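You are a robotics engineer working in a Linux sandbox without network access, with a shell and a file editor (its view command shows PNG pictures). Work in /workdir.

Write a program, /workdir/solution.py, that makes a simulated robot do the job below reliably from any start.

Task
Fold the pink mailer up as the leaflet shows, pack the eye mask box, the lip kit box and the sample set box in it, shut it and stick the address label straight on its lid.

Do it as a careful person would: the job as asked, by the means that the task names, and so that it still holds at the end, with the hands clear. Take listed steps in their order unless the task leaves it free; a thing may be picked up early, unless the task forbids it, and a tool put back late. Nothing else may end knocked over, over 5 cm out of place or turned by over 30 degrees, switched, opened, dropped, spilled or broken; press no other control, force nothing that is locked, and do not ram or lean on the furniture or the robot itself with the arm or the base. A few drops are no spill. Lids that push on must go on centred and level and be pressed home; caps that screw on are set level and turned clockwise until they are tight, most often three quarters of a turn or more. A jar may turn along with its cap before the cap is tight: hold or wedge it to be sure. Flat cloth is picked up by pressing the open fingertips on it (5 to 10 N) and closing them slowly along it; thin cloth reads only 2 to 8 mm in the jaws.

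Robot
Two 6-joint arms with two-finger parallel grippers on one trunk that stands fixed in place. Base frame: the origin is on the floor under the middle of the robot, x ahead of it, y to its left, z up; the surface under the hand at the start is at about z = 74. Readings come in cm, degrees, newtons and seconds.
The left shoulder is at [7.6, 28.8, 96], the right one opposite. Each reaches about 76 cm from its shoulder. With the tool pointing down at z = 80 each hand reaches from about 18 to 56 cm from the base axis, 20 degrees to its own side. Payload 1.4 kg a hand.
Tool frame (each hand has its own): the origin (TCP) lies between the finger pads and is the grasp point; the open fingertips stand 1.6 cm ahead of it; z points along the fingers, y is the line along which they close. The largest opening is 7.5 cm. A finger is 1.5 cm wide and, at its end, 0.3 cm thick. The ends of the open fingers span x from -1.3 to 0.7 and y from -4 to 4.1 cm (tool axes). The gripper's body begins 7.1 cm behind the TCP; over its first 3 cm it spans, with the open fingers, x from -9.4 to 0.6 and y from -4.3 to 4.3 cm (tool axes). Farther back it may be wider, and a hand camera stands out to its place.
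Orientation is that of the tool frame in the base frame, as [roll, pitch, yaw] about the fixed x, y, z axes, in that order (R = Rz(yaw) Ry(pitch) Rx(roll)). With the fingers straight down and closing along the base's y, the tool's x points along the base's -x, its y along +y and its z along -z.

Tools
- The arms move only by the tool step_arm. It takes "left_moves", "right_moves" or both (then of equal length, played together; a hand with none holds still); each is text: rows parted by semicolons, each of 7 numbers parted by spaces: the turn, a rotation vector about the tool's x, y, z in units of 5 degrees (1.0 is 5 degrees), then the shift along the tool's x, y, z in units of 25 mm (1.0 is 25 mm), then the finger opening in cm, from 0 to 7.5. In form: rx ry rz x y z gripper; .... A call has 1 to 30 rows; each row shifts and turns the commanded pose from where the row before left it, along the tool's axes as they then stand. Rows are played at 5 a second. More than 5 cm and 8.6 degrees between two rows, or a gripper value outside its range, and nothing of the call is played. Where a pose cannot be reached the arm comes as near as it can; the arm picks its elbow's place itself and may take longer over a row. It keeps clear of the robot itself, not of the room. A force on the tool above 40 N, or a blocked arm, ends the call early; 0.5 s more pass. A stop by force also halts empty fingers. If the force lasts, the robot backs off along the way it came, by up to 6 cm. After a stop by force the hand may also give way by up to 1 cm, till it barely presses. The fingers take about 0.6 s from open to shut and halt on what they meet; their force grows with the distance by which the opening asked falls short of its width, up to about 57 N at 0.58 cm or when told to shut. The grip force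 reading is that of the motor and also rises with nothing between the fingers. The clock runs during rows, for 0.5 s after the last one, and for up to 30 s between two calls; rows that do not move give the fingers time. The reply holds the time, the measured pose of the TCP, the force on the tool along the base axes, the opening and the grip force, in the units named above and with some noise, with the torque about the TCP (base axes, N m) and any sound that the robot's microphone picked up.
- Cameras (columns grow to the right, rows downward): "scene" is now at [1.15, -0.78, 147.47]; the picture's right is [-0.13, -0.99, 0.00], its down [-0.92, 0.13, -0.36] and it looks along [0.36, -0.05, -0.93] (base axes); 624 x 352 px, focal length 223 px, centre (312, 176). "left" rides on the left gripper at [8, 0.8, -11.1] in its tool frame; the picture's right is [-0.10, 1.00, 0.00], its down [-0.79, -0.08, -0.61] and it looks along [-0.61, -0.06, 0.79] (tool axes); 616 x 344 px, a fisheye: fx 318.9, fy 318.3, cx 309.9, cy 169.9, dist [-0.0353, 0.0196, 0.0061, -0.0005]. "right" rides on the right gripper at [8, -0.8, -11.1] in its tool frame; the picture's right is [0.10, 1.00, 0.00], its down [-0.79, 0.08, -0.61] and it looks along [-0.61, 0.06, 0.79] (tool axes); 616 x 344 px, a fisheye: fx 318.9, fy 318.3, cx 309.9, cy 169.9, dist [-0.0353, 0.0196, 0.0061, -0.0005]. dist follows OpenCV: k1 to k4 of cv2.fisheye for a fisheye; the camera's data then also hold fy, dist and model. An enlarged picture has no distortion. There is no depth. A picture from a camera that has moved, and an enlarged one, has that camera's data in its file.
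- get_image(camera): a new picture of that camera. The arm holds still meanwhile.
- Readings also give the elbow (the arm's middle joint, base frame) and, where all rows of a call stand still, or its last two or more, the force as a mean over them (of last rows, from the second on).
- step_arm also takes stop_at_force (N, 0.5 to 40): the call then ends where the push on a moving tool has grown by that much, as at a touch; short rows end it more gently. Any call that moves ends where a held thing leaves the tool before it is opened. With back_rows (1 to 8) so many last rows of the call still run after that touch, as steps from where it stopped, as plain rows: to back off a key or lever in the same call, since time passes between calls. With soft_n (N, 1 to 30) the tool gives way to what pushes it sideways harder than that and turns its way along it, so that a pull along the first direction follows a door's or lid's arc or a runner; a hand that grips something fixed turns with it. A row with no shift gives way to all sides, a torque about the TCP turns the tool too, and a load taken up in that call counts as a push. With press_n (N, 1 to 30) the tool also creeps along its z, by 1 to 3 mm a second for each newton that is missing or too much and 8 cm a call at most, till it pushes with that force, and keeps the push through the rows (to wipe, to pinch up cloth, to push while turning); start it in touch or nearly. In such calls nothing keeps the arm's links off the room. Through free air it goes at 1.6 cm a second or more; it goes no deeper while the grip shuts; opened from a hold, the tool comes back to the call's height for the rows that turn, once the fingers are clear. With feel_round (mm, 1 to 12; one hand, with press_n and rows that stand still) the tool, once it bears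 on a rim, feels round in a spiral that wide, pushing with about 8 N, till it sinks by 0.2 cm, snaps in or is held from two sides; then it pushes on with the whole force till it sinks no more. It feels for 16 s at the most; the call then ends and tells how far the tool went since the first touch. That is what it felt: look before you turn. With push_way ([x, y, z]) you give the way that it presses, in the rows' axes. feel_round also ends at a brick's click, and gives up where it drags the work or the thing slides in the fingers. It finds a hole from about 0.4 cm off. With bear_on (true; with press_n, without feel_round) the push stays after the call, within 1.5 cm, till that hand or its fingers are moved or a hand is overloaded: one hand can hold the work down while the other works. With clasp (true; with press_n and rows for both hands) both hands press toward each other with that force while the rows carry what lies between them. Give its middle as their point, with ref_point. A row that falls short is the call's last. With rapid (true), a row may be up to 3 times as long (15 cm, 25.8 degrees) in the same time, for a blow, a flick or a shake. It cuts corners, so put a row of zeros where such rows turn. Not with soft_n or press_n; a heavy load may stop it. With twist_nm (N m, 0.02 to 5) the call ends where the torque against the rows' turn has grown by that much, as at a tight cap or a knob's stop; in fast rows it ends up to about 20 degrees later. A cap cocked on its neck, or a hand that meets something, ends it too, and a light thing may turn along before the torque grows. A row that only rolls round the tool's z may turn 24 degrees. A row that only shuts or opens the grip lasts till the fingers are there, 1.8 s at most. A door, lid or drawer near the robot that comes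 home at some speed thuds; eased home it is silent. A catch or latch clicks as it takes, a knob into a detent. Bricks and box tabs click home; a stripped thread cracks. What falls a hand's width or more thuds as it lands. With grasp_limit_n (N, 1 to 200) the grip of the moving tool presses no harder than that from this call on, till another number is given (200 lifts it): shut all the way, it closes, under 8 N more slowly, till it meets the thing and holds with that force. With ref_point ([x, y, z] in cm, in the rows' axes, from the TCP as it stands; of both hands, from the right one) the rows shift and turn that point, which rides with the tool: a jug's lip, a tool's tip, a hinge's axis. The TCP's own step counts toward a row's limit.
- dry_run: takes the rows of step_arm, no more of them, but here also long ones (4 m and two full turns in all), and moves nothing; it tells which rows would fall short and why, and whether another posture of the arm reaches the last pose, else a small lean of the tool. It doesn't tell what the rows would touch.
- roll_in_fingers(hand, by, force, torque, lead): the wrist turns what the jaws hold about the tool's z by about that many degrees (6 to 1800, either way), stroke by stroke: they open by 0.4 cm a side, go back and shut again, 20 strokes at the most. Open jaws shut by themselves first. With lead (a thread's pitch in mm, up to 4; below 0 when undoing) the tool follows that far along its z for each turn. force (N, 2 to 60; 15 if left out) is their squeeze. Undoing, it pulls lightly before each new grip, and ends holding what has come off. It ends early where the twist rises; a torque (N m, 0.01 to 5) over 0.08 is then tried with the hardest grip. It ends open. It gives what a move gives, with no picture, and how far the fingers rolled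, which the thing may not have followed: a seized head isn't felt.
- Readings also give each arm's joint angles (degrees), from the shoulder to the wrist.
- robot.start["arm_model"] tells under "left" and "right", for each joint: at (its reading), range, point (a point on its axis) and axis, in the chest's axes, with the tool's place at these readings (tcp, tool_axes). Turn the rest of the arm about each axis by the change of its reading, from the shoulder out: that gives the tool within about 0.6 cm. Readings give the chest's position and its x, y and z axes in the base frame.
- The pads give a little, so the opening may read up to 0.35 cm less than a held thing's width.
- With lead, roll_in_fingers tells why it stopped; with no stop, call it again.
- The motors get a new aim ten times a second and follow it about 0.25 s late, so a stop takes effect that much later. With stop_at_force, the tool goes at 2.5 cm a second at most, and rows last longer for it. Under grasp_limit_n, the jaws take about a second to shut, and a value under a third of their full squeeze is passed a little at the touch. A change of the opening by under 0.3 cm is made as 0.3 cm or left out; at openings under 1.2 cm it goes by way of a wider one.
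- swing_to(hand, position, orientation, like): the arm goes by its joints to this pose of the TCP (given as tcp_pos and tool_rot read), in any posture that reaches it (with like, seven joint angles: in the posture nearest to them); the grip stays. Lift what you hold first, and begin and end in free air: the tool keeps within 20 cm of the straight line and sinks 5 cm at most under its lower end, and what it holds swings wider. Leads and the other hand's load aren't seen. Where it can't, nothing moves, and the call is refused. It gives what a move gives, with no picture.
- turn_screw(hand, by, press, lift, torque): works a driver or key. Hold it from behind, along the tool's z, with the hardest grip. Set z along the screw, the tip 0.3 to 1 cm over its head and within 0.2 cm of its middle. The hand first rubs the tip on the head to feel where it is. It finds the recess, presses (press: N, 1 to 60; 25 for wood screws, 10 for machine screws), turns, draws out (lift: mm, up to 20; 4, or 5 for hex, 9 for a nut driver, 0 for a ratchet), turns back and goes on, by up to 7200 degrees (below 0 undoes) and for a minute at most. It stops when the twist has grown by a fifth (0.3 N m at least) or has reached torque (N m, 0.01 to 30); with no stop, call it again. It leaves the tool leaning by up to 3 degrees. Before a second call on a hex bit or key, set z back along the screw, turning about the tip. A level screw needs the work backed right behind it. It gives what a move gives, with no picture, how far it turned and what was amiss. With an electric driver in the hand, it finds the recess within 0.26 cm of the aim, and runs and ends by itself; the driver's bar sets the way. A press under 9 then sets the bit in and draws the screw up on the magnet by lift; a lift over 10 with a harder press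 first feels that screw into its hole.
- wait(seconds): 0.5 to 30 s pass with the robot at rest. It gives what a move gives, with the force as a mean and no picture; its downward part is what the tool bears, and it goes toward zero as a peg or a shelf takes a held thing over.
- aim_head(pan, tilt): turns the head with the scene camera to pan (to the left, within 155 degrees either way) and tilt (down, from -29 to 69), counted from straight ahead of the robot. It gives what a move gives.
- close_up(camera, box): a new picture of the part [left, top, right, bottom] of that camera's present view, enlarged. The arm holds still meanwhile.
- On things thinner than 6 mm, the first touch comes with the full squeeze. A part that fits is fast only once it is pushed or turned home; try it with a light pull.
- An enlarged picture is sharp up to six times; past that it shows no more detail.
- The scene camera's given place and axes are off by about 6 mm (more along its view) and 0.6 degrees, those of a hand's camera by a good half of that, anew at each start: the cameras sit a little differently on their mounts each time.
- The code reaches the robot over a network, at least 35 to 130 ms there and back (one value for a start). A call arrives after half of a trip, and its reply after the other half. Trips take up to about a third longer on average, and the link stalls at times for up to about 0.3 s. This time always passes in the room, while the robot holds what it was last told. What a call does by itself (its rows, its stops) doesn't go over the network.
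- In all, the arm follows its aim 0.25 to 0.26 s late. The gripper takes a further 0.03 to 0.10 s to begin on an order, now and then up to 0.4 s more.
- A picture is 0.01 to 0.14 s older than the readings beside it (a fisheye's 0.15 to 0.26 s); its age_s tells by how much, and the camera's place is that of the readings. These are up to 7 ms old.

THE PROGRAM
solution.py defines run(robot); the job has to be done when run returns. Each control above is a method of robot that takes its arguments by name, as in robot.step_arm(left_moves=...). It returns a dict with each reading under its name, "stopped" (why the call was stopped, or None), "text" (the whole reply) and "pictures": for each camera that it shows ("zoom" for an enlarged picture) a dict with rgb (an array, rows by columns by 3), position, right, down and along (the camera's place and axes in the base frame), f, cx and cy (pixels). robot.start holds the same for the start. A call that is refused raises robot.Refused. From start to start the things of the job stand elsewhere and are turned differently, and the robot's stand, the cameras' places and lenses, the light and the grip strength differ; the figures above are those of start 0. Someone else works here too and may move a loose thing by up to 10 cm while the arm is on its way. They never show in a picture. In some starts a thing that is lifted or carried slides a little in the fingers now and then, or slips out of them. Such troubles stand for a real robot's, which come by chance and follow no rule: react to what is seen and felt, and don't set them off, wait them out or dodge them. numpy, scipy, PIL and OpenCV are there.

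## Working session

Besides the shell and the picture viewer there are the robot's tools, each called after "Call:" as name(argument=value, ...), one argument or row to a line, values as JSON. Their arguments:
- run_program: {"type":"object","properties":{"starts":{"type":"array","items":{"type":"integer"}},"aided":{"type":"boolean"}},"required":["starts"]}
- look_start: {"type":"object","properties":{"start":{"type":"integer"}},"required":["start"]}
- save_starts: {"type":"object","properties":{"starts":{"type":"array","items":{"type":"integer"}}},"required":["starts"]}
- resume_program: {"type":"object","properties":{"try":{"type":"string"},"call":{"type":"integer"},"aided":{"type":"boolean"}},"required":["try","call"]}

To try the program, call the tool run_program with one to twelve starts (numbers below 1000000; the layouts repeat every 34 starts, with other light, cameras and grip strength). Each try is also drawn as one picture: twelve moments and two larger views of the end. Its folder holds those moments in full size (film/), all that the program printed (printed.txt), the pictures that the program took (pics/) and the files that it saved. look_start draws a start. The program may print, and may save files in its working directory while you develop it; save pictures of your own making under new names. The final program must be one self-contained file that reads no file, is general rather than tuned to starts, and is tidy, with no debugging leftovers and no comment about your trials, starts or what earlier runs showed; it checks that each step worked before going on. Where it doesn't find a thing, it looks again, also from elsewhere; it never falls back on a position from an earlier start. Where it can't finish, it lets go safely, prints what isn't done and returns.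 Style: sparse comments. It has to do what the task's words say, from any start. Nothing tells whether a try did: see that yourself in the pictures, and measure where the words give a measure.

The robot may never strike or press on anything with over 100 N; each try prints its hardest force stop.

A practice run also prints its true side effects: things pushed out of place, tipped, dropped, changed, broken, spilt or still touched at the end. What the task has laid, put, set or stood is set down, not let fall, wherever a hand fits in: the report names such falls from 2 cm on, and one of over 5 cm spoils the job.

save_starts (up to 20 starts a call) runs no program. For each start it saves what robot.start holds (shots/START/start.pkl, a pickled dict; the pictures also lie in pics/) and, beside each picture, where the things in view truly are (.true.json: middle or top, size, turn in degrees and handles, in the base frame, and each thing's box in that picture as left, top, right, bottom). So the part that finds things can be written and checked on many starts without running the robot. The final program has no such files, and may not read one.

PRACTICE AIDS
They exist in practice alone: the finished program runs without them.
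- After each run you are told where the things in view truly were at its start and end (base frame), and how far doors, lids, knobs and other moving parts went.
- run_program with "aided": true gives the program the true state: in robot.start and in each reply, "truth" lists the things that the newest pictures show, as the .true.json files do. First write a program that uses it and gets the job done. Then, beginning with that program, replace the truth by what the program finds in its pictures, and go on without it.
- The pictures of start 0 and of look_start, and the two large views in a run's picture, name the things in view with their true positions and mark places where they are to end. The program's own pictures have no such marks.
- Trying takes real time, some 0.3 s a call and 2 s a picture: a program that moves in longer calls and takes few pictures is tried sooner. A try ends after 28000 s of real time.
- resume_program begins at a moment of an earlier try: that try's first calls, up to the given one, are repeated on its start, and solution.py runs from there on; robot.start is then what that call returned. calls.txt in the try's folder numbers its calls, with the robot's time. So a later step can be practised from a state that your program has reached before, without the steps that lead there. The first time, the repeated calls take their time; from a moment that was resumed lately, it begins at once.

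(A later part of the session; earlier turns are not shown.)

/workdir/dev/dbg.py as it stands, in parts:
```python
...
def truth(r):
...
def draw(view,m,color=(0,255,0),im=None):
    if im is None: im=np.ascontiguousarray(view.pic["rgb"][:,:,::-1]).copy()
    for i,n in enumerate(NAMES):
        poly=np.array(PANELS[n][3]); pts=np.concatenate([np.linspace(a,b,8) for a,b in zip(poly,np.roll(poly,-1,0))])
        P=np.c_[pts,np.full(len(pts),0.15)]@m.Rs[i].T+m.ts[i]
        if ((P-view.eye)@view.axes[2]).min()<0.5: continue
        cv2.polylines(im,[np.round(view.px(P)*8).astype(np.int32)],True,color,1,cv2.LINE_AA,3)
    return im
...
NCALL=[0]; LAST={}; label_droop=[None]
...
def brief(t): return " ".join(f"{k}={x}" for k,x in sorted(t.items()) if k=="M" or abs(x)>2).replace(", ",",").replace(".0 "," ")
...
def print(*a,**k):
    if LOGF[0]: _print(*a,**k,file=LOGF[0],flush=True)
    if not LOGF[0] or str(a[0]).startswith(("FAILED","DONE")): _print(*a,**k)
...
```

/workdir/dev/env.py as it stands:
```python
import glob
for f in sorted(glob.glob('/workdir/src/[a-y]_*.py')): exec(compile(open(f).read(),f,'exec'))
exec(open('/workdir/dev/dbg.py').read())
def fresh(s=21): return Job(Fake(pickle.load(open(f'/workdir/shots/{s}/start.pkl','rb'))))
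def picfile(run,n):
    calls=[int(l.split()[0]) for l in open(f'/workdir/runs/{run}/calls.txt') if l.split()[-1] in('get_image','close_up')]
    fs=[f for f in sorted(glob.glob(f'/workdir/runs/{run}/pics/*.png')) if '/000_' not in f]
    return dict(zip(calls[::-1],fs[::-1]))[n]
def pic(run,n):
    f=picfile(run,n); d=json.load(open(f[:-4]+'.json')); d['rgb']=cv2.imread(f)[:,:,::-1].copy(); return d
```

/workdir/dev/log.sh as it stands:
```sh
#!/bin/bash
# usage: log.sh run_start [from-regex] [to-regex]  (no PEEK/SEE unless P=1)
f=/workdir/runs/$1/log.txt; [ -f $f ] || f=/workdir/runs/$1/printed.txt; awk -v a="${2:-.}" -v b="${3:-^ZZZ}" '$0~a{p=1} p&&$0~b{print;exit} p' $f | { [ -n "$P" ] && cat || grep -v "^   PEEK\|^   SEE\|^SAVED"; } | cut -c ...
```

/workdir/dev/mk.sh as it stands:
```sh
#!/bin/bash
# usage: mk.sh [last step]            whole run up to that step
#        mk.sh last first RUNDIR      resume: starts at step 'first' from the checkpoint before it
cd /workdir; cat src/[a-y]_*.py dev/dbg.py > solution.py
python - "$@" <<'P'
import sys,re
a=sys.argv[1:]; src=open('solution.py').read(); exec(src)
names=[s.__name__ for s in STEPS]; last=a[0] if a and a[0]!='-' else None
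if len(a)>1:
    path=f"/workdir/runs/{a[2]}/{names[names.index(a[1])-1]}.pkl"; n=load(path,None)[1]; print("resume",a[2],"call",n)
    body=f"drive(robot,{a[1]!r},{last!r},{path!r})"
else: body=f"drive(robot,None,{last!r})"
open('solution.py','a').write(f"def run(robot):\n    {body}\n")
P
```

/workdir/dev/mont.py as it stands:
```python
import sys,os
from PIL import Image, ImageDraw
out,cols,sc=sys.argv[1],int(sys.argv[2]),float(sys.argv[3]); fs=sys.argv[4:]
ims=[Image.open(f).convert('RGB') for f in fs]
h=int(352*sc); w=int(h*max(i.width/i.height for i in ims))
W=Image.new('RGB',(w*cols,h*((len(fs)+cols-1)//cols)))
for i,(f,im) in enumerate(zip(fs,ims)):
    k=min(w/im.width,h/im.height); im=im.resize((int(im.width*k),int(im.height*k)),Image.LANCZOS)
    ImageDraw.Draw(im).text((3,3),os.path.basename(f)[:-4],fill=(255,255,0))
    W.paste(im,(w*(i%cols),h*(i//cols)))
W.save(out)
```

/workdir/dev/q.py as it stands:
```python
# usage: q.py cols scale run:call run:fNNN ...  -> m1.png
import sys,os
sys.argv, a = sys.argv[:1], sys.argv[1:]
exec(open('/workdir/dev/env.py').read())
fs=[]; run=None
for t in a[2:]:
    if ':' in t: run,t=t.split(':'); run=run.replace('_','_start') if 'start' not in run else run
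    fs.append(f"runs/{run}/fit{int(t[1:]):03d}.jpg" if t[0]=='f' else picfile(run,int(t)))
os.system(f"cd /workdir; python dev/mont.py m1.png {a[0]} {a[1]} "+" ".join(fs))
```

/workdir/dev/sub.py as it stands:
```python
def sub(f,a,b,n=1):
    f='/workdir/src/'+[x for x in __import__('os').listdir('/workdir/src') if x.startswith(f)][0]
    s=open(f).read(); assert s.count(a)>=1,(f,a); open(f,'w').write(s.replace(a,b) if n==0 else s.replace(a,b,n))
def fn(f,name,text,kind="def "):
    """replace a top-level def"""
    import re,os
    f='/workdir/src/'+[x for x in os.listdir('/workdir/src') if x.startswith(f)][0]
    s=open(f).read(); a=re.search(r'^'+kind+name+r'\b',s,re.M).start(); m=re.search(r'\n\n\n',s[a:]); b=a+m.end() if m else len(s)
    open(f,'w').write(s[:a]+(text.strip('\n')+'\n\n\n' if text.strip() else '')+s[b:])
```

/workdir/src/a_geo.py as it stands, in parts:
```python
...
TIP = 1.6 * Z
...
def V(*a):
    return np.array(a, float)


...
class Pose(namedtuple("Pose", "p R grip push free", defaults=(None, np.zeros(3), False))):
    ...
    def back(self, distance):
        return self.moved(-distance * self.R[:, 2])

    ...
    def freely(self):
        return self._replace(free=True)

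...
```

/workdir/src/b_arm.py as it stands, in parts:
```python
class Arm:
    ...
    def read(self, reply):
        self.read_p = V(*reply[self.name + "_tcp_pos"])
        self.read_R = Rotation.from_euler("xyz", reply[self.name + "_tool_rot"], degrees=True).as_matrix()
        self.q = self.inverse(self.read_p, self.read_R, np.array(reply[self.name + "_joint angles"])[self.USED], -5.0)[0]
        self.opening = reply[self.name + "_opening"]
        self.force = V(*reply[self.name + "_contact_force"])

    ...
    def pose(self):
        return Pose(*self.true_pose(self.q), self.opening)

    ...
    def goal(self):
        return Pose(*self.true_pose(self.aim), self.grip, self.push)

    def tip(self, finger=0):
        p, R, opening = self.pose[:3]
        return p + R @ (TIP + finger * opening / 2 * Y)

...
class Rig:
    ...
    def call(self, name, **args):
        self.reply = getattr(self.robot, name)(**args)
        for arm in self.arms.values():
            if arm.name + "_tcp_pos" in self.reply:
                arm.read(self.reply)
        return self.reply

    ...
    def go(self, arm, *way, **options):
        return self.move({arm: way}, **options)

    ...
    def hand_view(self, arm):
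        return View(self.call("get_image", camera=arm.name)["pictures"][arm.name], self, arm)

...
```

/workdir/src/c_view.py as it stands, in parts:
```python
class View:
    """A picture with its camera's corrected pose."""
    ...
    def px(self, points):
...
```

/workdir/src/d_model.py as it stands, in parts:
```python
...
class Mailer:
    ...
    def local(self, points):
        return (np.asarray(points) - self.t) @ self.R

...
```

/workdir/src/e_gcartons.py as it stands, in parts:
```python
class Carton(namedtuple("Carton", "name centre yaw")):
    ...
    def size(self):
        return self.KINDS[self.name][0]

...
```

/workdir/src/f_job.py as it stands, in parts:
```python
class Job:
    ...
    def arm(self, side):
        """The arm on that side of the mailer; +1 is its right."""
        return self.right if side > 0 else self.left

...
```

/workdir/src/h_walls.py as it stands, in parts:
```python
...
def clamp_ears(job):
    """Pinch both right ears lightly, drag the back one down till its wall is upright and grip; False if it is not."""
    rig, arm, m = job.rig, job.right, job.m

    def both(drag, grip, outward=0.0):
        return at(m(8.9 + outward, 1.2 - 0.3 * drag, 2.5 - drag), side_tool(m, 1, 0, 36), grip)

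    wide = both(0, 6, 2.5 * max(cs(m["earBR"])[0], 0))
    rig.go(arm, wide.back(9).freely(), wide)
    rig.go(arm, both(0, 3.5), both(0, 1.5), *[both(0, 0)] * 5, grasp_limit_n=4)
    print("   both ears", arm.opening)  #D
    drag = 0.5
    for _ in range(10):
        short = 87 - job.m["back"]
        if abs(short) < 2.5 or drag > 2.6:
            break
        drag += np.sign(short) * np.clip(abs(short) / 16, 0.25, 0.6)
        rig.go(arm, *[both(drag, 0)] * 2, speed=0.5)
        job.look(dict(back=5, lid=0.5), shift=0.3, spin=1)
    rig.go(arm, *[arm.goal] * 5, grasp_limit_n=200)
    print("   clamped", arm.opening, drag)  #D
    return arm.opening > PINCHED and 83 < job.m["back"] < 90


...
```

```bash
cd /workdir && for s in 12 15; do echo "=== $s"; P=1 W=260 dev/log.sh 090_start$s "STEP clamp_walls" "FAILED"; done
```

```text
=== 12
STEP clamp_walls
   SEE 80 ear M=([43.0,0.4,74.1],-99.0,0) back=70.5 earBR=154.5 front=88.8 wingR=-4.3
   SEE 85 ear M=([42.9,0.4,74.1],-99.0,0) back=70.5 earBR=92.2 earFR=172 front=88.8
   LOOK 89 (42.5,-0.0,-99) moved [ 0.7 -0.2] 0 share 0.78/142 err [-0.42 -0.44] 0 z0.0 tilt0 front=90/89 back=71/70 lid=0/-1 wingR=-4 earBR=94/92 earFR=97/96 | 
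   back ear 0.2
   SEE 93 pulled M=([43.0,0.5,74.1],-99.0,0) back=82.1 earBR=90.2 earFR=95.6 front=88.8 wingR=-4.3
   LOOK 96 (42.5,0.0,-99) moved [0.  0.1] 0 share 0.76/106 err [-0.51 -0.47] 0 z0.0 tilt0 front=90/89 back=78 earBR=92/90 earFR=96/96 | back~=78
   both ears 0.28
   LOOK 100 (42.5,0.1,-99) moved [0.  0.1] 0 share 0.81/130 err [-0.5  -0.39] 0 z0.0 tilt0 back=81/81 lid=0 | earFR=91.2
   LOOK 102 (42.5,0.1,-98) moved [0. 0.] 0 share 0.86/138 err [-0.48 -0.38] 1 z0.0 tilt0 back=85/85 lid=0 | earFR=90.4
   clamped 0.22 1.4323912841368918
   LOOK 106 (42.6,0.1,-98) moved [ 0. -0.] 0 share 0.83/177 err [-0.54 -0.48] -0 z0.1 tilt0 front=89/89 back=85/85 lid=-0/-1 | 
SAVED clamp_walls call 106 t None
STEP left_side
   LOOK 108 (38.6,-3.8,-89) moved [-0.4  0.2] -1 share 0.85/182 err [-0.4  -0.42] 0 z0.1 tilt1 front=89/88 back=85/85 lid=-1/-1 | 
   SEE 111 ear M=([39.7,-3.4,74.1],-92.0,0) back=85 earBL=165.2 earBR=87.3 earFR=86.5 front~=88
   SEE 116 ear M=([38.8,-4.1,74.2],-86.0,0) back=85.2 earBL=91.1 earBR=92.7 earFL=150.2 earFR=93.3 front=87.8
   LOOK 120 (38.4,-4.5,-86) moved [-0.2 -0.6] 3 share 0.81/153 err [-0.44 -0.37] 0 z0.0 tilt0 front=89/88 back=85/85 lid=-1/-1 wingR=-3/-4 earBL=94/91 earFL=82 | earBR=92.5 earFR=93.1
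   SEE 124 under M=([39.5,-6.1,74.2],-85.0,0) back=86.5 earBR=99 earFR=90.3 front=51.1 innerL=8.4 outerL=11.5 topL=9.1
   PEEK 126 pressed M=([38.3,-6.8,74.1],-76.0,0) back=86.5 earBL=91.1 earBR=106.3 earFL=86.7 earFR=90.3 front~=51 outerL=85.9
   PEEK 132 low M=([38.2,-10.8,74.1],-72.0,0) back=86.2 earBL=90.7 earBR=122 earFR=90.3 front=50.6 innerL=3.3 outerL=65.2 topL=3.6
   NOTE 134 the left forearm leant on something, up to 12 N
   PEEK 135 tilt M=([38.5,-12.5,74.2],-72.0,0) back=87 earBL=90.7 earBR=121.7 earFR=90.3 front=50.6 innerL=24.8 outerL=42.7 topL=26.0
   NOTE 136 the left forearm leant on something, up to 14 N
   NOTE 137 the left forearm leant on something, up to 7 N
   PEEK 138 open M=([37.8,-10.9,74.2],-67.0,0) back=86.3 earBL=90.6 earBR=123.5 earFR=90.3 front=50.6 innerL=27.7 outerL=41.7 topL=31.5
   NOTE 140 the left forearm leant on something, up to 18 N
   PEEK 141 tilt M=([38.4,-12.7,74.2],-70.0,0) back=86.9 earBL=90.6 earBR=122.9 earFR=90.3 front=50.6 innerL=26.6 outerL=41.9 topL=30.9
   NOTE 142 the left forearm leant on something, up to 17 N
   NOTE 143 the left forearm leant on something, up to 12 N
   PEEK 144 open M=([37.7,-11.0,74.2],-67.0,0) back=85.9 earBL=90.6 earBR=123.7 earFR=90.3 front=50.6 innerL=27.4 outerL=41.8 topL=32.8
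   NOTE 146 the left forearm leant on something, up to 19 N
   PEEK 147 tilt M=([38.4,-12.5,74.2],-71.0,0) back=86.7 earBL=90.6 earBR=121.8 earFR=90.3 front=50.6 innerL=26.8 outerL=41.3 topL=32.7
   NOTE 148 the left forearm leant on something, up to 18 N
   NOTE 149 the left forearm leant on something, up to 11 N
   PEEK 150 open M=([37.8,-10.9,74.2],-66.0,0) back=85.8 earBL=90.6 earBR=123.8 earFR=90.3 front=50.5 innerL=27.4 outerL=41.4 topL=34.0
   NOTE 152 the left forearm leant on something, up to 16 N
   PEEK 153 tilt M=([38.4,-12.2,74.2],-70.0,0) back=86.5 earBL=90.6 earBR=121.8 earFR=90.3 front=50.5 innerL=28.5 outerL=38.6 topL=37.3
   NOTE 154 the left forearm leant on something, up to 16 N
   NOTE 155 the left forearm leant on something, up to 9 N
   PEEK 156 open M=([37.8,-11.0,74.2],-66.0,0) back=85.4 earBL=90.5 earBR=124.1 earFR=90.3 front=50.5 innerL=25 outerL=41.3 topL=36.5
FAILED left_side Failed('a side wall did not click home') call 156 ['drive:2317', 'left_side:1859', 'roll_side:1853']
=== 15
STEP clamp_walls
   SEE 91 ear M=([43.0,-1.0,74.1],-100.0,0) back=70.9 earBR=150 front=88.7 wingR=-8.2
   SEE 96 ear M=([42.9,-0.9,74.1],-100.0,0) back=70.9 earBR=89.4 earFR=172 front=88.6
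   LOOK 100 (42.9,-0.7,-100) moved [ 1.  -0.5] -1 share 0.78/138 err [0.03 0.21] -0 z0.0 tilt0 front=90/89 back=70/71 lid=0/-1 wingR=-2 earBR=91 earFR=97/96 | 
   back ear 0.21
   SEE 104 pulled M=([42.9,-1.0,74.1],-101.0,0) back=82.5 earBR=89.4 earFR=96.5 front=88.5 wingR=-8.2
   LOOK 107 (42.9,-0.7,-100) moved [-0. -0.] -0 share 0.69/95 err [0.02 0.29] 1 z0.0 tilt0 front=90/89 back=78 earBR=91/89 earFR=97/96 | back~=78 wingR=-8.2
   both ears 0.23
   LOOK 111 (43.0,-0.7,-100) moved [0. 0.] 0 share 0.69/99 err [0.06 0.23] -0 z0.0 tilt0 back=78/80 lid=0 | earFR=90.9 wingR=-8.2
   LOOK 113 (43.0,-0.7,-100) moved [0. 0.] 0 share 0.67/99 err [-0.03  0.24] 0 z0.0 tilt0 back=79/80 lid=0 | earFR=91.1 wingR=-8.2
   LOOK 115 (42.9,-0.6,-100) moved [-0.   0.1] -0 share 0.83/126 err [-0.08  0.29] -0 z0.0 tilt0 back=80/81 lid=0 | earFR=91.8 wingR=-8.2
   LOOK 117 (43.0,-0.6,-100) moved [0. 0.] 0 share 0.82/117 err [-0.04  0.29] 0 z0.0 tilt0 back=83/84 lid=0 | earFR=92.6 wingR=-8.2
   LOOK 119 (43.0,-0.6,-100) moved [-0.  0.] 0 share 0.77/113 err [-0.05  0.31] 0 z0.0 tilt0 back=85/85 lid=0 | earFR=92.9 wingR=-8.2
   clamped 0.26 2.771816633414982
   LOOK 123 (43.0,-0.5,-99) moved [0.1 0.1] 1 share 0.79/165 err [0.04 0.26] 1 z0.0 tilt0 front=89/88 back=85/86 lid=0/-1 | earBR=92.8 earFR=92.9 wingR=-8.2
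SAVED clamp_walls call 123 t None
STEP left_side
   LOOK 125 (42.1,-3.8,-102) moved [3.1 2.2] -14 share 0.54/97 err [-0.11  0.34] -0 z0.1 tilt0 front=89/51 back=81/82 lid=0/-1 | earBR=76.3 wingR=-8.2
   SEE 128 ear M=([38.7,-6.8,74.7],-79.0,3) back=83 earBR=101 earFR=89.1 front=50.6 outerR=3.3
   SEE 133 ear M=([37.2,-10.4,74.7],-63.0,3) back=84.2 earBL=3 earBR=118.5 earFR=88.7 front=50 outerR=3.3
   LOOK 138 (35.7,-11.0,-68) moved [-6.4 -7.2] 34 share 0.23/44 err [-1.58 -0.66] -5 z0.6 tilt3 front=89/50 back=78/84 lid=0/-0 wingR=-6/-8 earBL=79/1 earFL=82 | earBR=118.1
   SEE 141 ear M=([36.9,-13.4,74.2],-56.0,0) back=84.4 earBL=61.4 earBR=129.2 earFR=88.7 front=50.8
   LOOK 146 (34.9,-13.4,-62) moved [-0.8 -2.4] 6 share 0.23/37 err [-2.07 -0.09] -6 z0.1 tilt0 front=89/51 back=80/85 lid=0/-0 wingR=-9/-8 earBL=37/34 earFL=82 | earBR=128.2
   NOTE 147 stopped in row 20 (left hand): the force on the tool passed its limit at 40 N (the readings are from after the stop); the commanded pose is now the measured one
   NOTE 149 left hand out of reach, approached as far as the arm can: row 4 (row 4: the arm would meet the robot's body; short by 1.1 cm and 2.0 degrees)
   NOTE 151 left hand out of reach, approached as far as the arm can: row 1 (row 1: the arm would meet the robot's body; short by 1.9 cm and 4.0 degrees)
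   NOTE 153 left hand out of reach, approached as far as the arm can: row 1 (row 1: the arm would meet the robot's body; short by 3.3 cm and 7.0 degrees)
   NOTE 155 left hand out of reach, approached as far as the arm can: row 1 (row 1: the arm would meet the robot's body; short by 3.2 cm and 8.0 degrees)
   NOTE 157 left hand out of reach, approached as far as the arm can: row 1 (row 1: the arm would meet the robot's body; short by 3.0 cm and 8.0 degrees)
   SEE 160 ear M=([37.9,-10.6,74.2],-68.0,0) back=86.4 earBL=70.2 earBR=115.7 earFR=88.7 front=50.5
   NOTE 162 left hand out of reach, approached as far as the arm can: row 7 (row 7: the arm would meet the robot's body; short by 0.8 cm and 2.0 degrees)
   NOTE 164 left hand out of reach, approached as far as the arm can: row 1 (row 1: the arm would meet the robot's body; short by 2.0 cm and 5.0 degrees)
   NOTE 166 left hand out of reach, approached as far as the arm can: row 1 (row 1: the arm would meet the robot's body; short by 4.1 cm and 6.0 degrees)
   NOTE 168 left hand out of reach, approached as far as the arm can: row 1 (row 1: the arm would meet the robot's body; short by 4.9 cm and 4.0 degrees)
   NOTE 170 left hand out of reach, approached as far as the arm can: row 1 (row 1: the arm would meet the robot's body; short by 4.9 cm and 3.0 degrees)
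   LOOK 175 (37.9,-10.2,-68) moved [2.9 3.2] -6 share 0.66/123 err [0.07 0.34] 0 z0.1 tilt0 front=89/50 back=86/87 lid=1/-1 wingR=-6/-8 earBL=64/58 earFL=70 | earBR=115.7
FAILED left_side Failed('an ear does not stay folded') call 175 ['drive:2317', 'left_side:1858', 'fold_ears:1730']
```

```bash
cd /workdir && python dev/q.py 2 1.3 090_12:106 120 124 090_15:123 && for s in 3 5 10 11 13 14 16 17 18 19; do echo "=== $s"; W=200 dev/log.sh 090_start$s "STEP clamp_walls" "STEP left_side" | grep -v "LOOK\|STEP" | tr '\n' ' '; echo; done
```

```text
=== 3
   back ear 0.22    both ears 0.29    clamped 0.22 0.3952725918026547    both ears 0.22    clamped 0.22 2.814832429866419    both ears 0.24    clamped 0.22 2.6581665984043266    both ears 0.22    clamped 0.24 2.6673646884824045 
=== 5
   both ears 0.29    clamped 0.23 1.6640311498363496 
=== 10
   back ear 0.21    both ears 0.23    clamped 0.23 2.83672087889481    both ears 0.23    clamped 0.25 2.8395477224912637    both ears 0.23    clamped 0.25 2.8740948468301477    both ears 0.27    clamped 0.21 1.5845033943644315 
=== 11
   back ear 0.2    both ears 0.28    clamped 0.22 1.35 
=== 13
   back ear 0.22    both ears 0.28    clamped 0.22 1.2268408079333257 
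=== 14
   back ear 0.22    both ears 0.22    clamped 0.24 2.6398621955041817    both ears 0.24    clamped 0.26 2.7746530306313364    both ears 0.26    clamped 0.22 1.560897013336338 
=== 16
   back ear 0.21    both ears 0.24    clamped 0.24 2.7324914080170766    both ears 0.24    clamped 0.24 2.8844179745569454    back ear 0.21    both ears 0.24    clamped 0.24 2.7427061534457016    both ears 0.24    clamped 0.24 2.7181776242298556 FAILED clamp_walls Failed('the back wall could not be set upright') call 177 ['drive:2317', 'clamp_walls:1793'] 
=== 17
   back ear 0.2    both ears 0.23    clamped 0.26 2.8868647144047617    both ears 0.26    clamped 0.2 1.4976010133779374 
=== 18
   back ear 0.2    both ears 0.26    clamped 0.23 1.305389897769654 
=== 19
   back ear 0.21    both ears 0.29    clamped 0.21 1.5454130006033746 
```

View /workdir/m1.png

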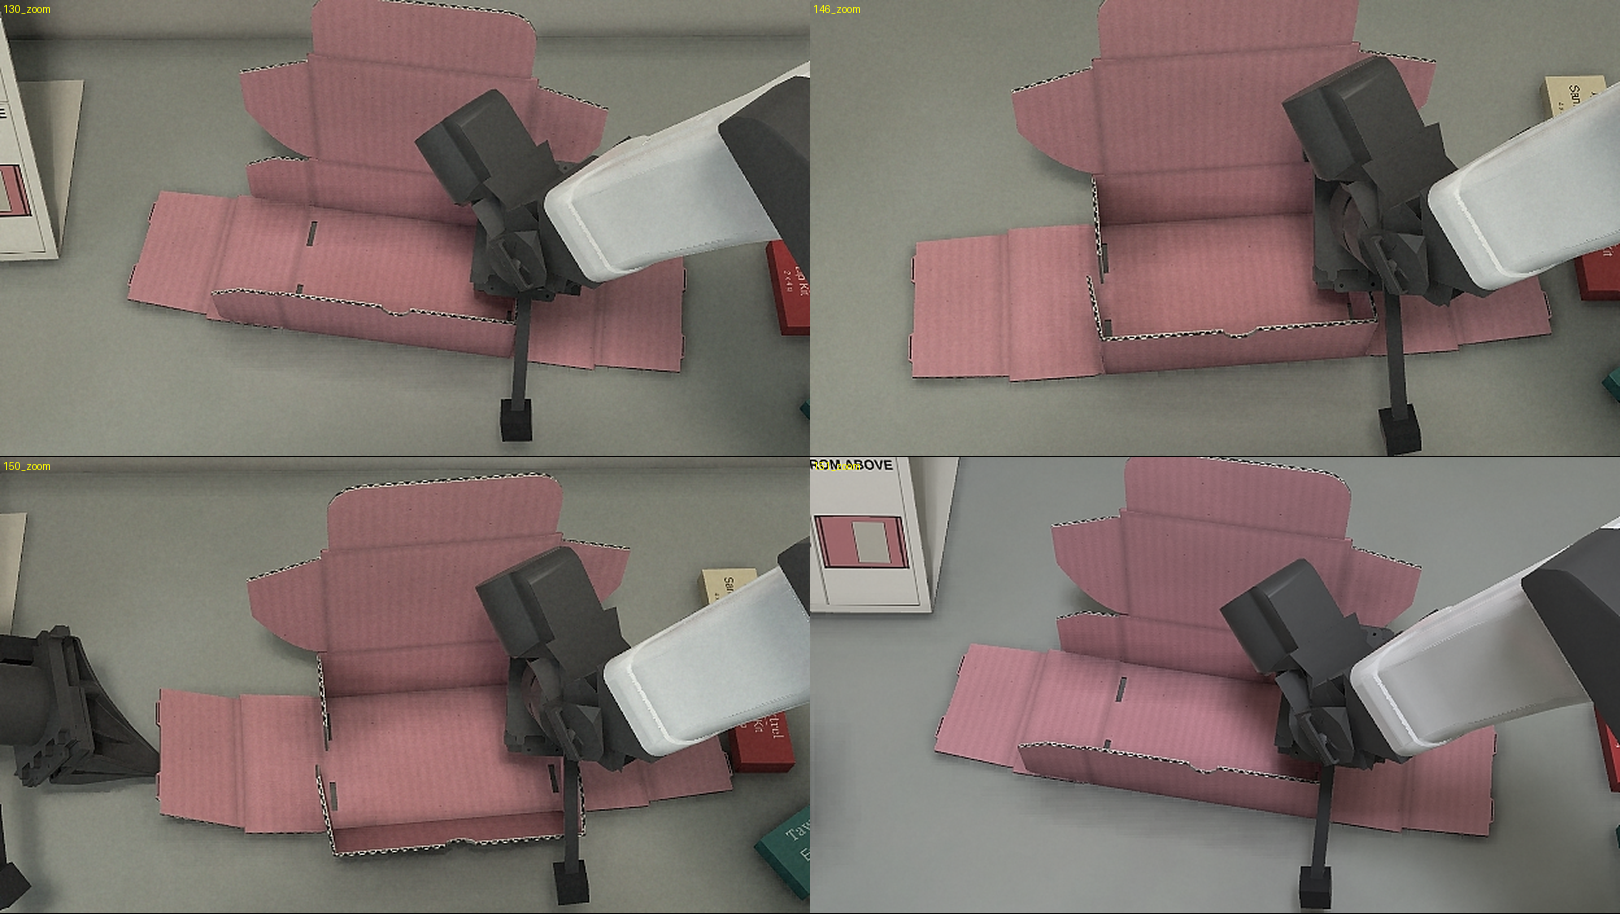

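```bash
cd /workdir && for s in 16 10 14; do echo "=== $s"; W=200 dev/log.sh 090_start$s "back ear" "STEP left_side" | sed -E 's/ moved \[[^]]*\] -?[0-9]+ share [0-9./]+//; s/ lid=-?[0-9]+(\/-?[0-9]+)?//; s/wingR=[-0-9.]+//; s/z0.0 tilt0//' | head -24; done
```

```text
=== 16
   back ear 0.21
   LOOK 108 (42.5,0.1,-99) err [-1.35 -0.56] -1  front=90/88 back=76 earBR=88/87 earFR=96/96 | back~=77
   both ears 0.24
   LOOK 112 (42.5,0.2,-99) err [-1.32 -0.51] -1  back=77/78 | earFR=91.0
   LOOK 114 (42.5,0.2,-99) err [-1.3  -0.48] -1  back=78/79 | 
   LOOK 116 (42.6,0.3,-98) err [-1.34 -0.52] -1  back=79/80 | earBR=92.9
   LOOK 118 (42.6,0.3,-98) err [-1.34 -0.51] -1  back=80/81 | earBR=93.8
   clamped 0.24 2.7324914080170766
   LOOK 121 (42.6,0.3,-98) err [-1.33 -0.49] -1  front=90/87 back=78/79 earBR=72/87 earFR=97/94 | 
   both ears 0.24
   LOOK 125 (42.6,0.3,-98) err [-1.3  -0.47] -1  back=79/80 | earBR=90.6 earFR=90.6
   LOOK 127 (42.6,0.4,-98) err [-1.36 -0.52] -1  back=79/80 | earBR=91.7 earFR=91.8
   LOOK 129 (42.7,0.4,-98) err [-1.3 -0.5] -1  back=80/81 | earBR=92.4 earFR=92.5
   LOOK 131 (42.7,0.4,-97) err [-1.37 -0.46] -1  back=81/82 | earBR=93.5
   LOOK 133 (42.8,0.5,-97) err [-1.33 -0.52] -1  back=82/83 | earBR=94.0
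   clamped 0.24 2.8844179745569454
   LOOK 136 (42.7,0.5,-98) err [-1.35 -0.44] -1  front=90/87 back=77/79 earBR=64/87 earFR=94/94 | 
   LOOK 144 (42.8,0.5,-97) err [-1.3  -0.56] -0  front=90/87 back=68/69  earBR=100/98 earFR=94/94 | 
   back ear 0.21
   LOOK 151 (42.7,0.5,-98) err [-1.32 -0.57] -1  front=90/87 back=76 earBR=92/90 earFR=94/94 | back~=78 
   both ears 0.24
   LOOK 155 (42.7,0.6,-98) err [-1.32 -0.48] -1 z0.1 tilt0 back=77/78 | 
   LOOK 157 (42.7,0.6,-97) err [-1.35 -0.45] -0 z0.1 tilt0 back=78/79 | 
   LOOK 159 (42.8,0.7,-97) err [-1.38 -0.5 ] -1 z0.1 tilt0 back=79/80 | 
=== 10
   back ear 0.21
   LOOK 105 (42.6,-0.6,-100) err [-0.01  0.3 ] 1  front=90/89 back=76 earBR=93/89 earFR=96/96 | back~=76
   both ears 0.23
   LOOK 109 (42.6,-0.6,-100) err [-0.11  0.32] 1 z0.1 tilt0 back=77/78 | earFR=91.0
   LOOK 111 (42.6,-0.6,-100) err [-0.1   0.34] 1 z0.1 tilt0 back=77/79 | 
   LOOK 113 (42.6,-0.5,-100) err [-0.07  0.36] 1 z0.1 tilt0 back=78/80 | 
   LOOK 115 (42.7,-0.5,-100) err [-0.09  0.29] 0  back=80/81 | 
   clamped 0.23 2.83672087889481
   LOOK 118 (42.7,-0.5,-100) err [-0.11  0.29] 0  front=90/89 back=78/79 earBR=95/89 earFR=96/94 | 
   both ears 0.23
   LOOK 122 (42.7,-0.5,-100) err [-0.09  0.28] 0 z0.1 tilt0 back=79/80 | earBR=90.4 earFR=90.5
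   LOOK 124 (42.7,-0.5,-100) err [-0.07  0.29] 0 z0.1 tilt0 back=79/81 | earFR=91.4
   LOOK 126 (42.7,-0.5,-100) err [-0.07  0.3 ] 0 z0.1 tilt0 back=81/82 | 
   LOOK 128 (42.7,-0.5,-100) err [-0.05  0.31] 0 z0.1 tilt0 back=81/83 | 
   LOOK 130 (42.8,-0.5,-100) err [-0.11  0.31] 0 z0.1 tilt0 back=82/83 | 
   clamped 0.25 2.8395477224912637
   LOOK 133 (42.8,-0.5,-100) err [-0.12  0.33] 0  front=90/88 back=78/79 earBR=111/89 earFR=96/94 | 
   both ears 0.23
   LOOK 137 (42.8,-0.5,-100) err [-0.11  0.34] 0  back=79/80 | earBR=90.9 earFR=90.9
   LOOK 139 (42.8,-0.5,-100) err [-0.11  0.34] 0 z0.1 tilt0 back=79/81 | earBR=91.3 earFR=91.3
   LOOK 141 (42.8,-0.5,-100) err [-0.09  0.34] 0 z0.1 tilt0 back=80/82 | earBR=92.4
   LOOK 143 (42.9,-0.5,-100) err [-0.04  0.35] 0 z0.1 tilt0 back=81/82 | earBR=93.3
   LOOK 145 (42.9,-0.4,-99) err [-0.07  0.3 ] 1 z0.1 tilt0 back=82/83 | earBR=94.1
   clamped 0.25 2.8740948468301477
=== 14
   back ear 0.22
   LOOK 98 (42.8,-0.7,-100) err [-0.61 -0.08] 0  front=90/88 back=77 earBR=93/89 earFR=96/96 | back~=77
   both ears 0.22
   LOOK 102 (42.8,-0.6,-100) err [-0.63 -0.04] 0  back=78/79 | earFR=89.7
   LOOK 104 (42.8,-0.6,-100) err [-0.62 -0.04] 0  back=79/79 | earFR=90.3
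   LOOK 106 (42.8,-0.6,-100) err [-0.61 -0.02] 0  back=80/80 | earFR=91.0
   LOOK 108 (42.8,-0.6,-100) err [-0.66 -0.09] -1  back=80/81 | 
   clamped 0.24 2.6398621955041817
   LOOK 111 (42.8,-0.6,-100) err [-0.66 -0.09] -1  front=90/88 back=79/80 earBR=91/89 earFR=92/92 | 
   both ears 0.24
   LOOK 115 (42.9,-0.6,-100) err [-0.64 -0.09] -1  back=80/80 | 
   LOOK 117 (42.8,-0.6,-100) err [-0.65 -0.08] -1  back=80/81 | 
   LOOK 119 (42.8,-0.6,-100) err [-0.66 -0.08] -1  back=80/81 | 
   LOOK 121 (42.8,-0.6,-100) err [-0.65 -0.08] -1  back=80/81 | 
   LOOK 123 (42.9,-0.5,-99) err [-0.62 -0.03] -0  back=81/82 | earBR=95.6
   clamped 0.26 2.7746530306313364
   LOOK 126 (42.9,-0.5,-99) err [-0.63 -0.02] -0  front=90/89 back=79/79 earBR=89/89 earFR=92/96 | 
   both ears 0.26
   LOOK 130 (42.9,-0.5,-99) err [-0.63 -0.02] -0  back=82/83 | 
   LOOK 132 (42.9,-0.5,-99) err [-0.62 -0.03] -0  back=83/84 | 
   LOOK 134 (42.9,-0.5,-99) err [-0.64 -0.02] -0  back=88/89 | 
   clamped 0.22 1.560897013336338
   LOOK 138 (42.9,-0.5,-99) err [-0.58 -0.14] 0  front=89/88 back=88/89 | 
STEP left_side
```

```bash
cd /workdir && sed -n '107,126p' runs/090_start15/calls.txt | cut -c1-150; ls runs/090_start15 runs/090_start15/film; grep -n "tell\b" src/*.py | head
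```

```text
107 246.0 s close_up
108 247.9 s step_arm
109 253.1 s step_arm
110 254.5 s step_arm
111 254.6 s close_up
112 255.9 s step_arm
113 256.1 s close_up
114 257.4 s step_arm
115 257.6 s close_up
116 258.7 s step_arm
117 258.8 s close_up
118 259.9 s step_arm
119 260.1 s close_up
120 261.8 s step_arm
121 263.6 s step_arm
122 268.3 s step_arm
123 268.4 s close_up
124 271.2 s step_arm
125 271.4 s close_up
126 275.8 s step_arm
runs/090_start15:
calls.txt
choose_places.pkl
clamp_walls.pkl
clear_cartons.pkl
crease_back_wall.pkl
failed.pkl
fetch_blank.pkl
film
film.png
fit010.jpg
fit028.jpg
fit054.jpg
fit058.jpg
fit069.jpg
fit078.jpg
fit087.jpg
fit100.jpg
fit107.jpg
fit111.jpg
fit113.jpg
fit115.jpg
fit117.jpg
fit119.jpg
fit123.jpg
fit125.jpg
fit138.jpg
fit146.jpg
fit175.jpg
log.txt
pics
printed.txt
raise_front_wall.pkl
solution.py
survey.pkl

runs/090_start15/film:
00_0s.png
01_8s.png
02_37s.png
03_56s.png
04_71s.png
05_96s.png
06_120s.png
07_180s.png
08_219s.png
09_260s.png
10_336s.png
11_399s.png
src/e_fit.py:171:    """1 where the picture shows pink card, -1 where it shows something else and 0 where it is too dark to tell."""
```

```bash
cd /workdir && cat >> dev/dbg.py <<'E'
def spy(job,arm,point,half=6,tag=""):
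    rig=job.rig; whole=rig.hand_view(arm); reach=319*half/np.linalg.norm(point-whole.eye)*whole.size/whole.size[1]
    mid=np.clip(whole.px(point),reach,whole.size-reach); box=np.r_[mid-reach,mid+reach].astype(int).tolist()
    v=View(rig.call("close_up",camera=arm.name,box=box)["pictures"]["zoom"],rig,arm); o=arm.other
    print("   SPY",NCALL[0],tag,"tip",job.m.local(o.tip()),"goal",job.m.local(o.goal.p+o.goal.R@TIP),"open",o.opening,brief(truth(rig.reply)))
    im=draw(v,job.m); p,R=o.pose[:2]
    for k in(-1,1):
        P=p+V((0.6,k*o.opening/2,-3),(0.6,k*o.opening/2,1.6),(-0.5,k*o.opening/2,1.6),(-3.9,k*o.opening/2,-2))@R.T
        cv2.polylines(im,[np.round(v.px(P)*8).astype(np.int32)],False,(0,255,255),1,cv2.LINE_AA,3)
    cv2.imwrite(f"fit{NCALL[0]:03d}.jpg",im); return v
E
python - <<'E'
exec(open('dev/sub.py').read())
sub('h_','''    print("   both ears", arm.opening)  #D
''','''    print("   both ears", arm.opening)  #D
    spy(job, job.left, m(8.9, 0, 3.5), 5, "light")  #D
''')
sub('h_','''    print("   clamped", arm.opening, drag)  #D
''','''    print("   clamped", arm.opening, drag)  #D
    spy(job, job.left, m(8.9, 0, 3.5), 5, "hard")  #D
''')
sub('h_','''    rig.go(arm, wide.back(9).freely(), wide)
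    rig.go(arm, both(0, 3.5)''','''    spy(job, job.left, m(8.9, 0, 3.5), 5, "before")  #D
    rig.go(arm, wide.back(9).freely(), wide)
    rig.go(arm, both(0, 3.5)''')
E
dev/mk.sh clamp_walls
```

```text
(no output)
```

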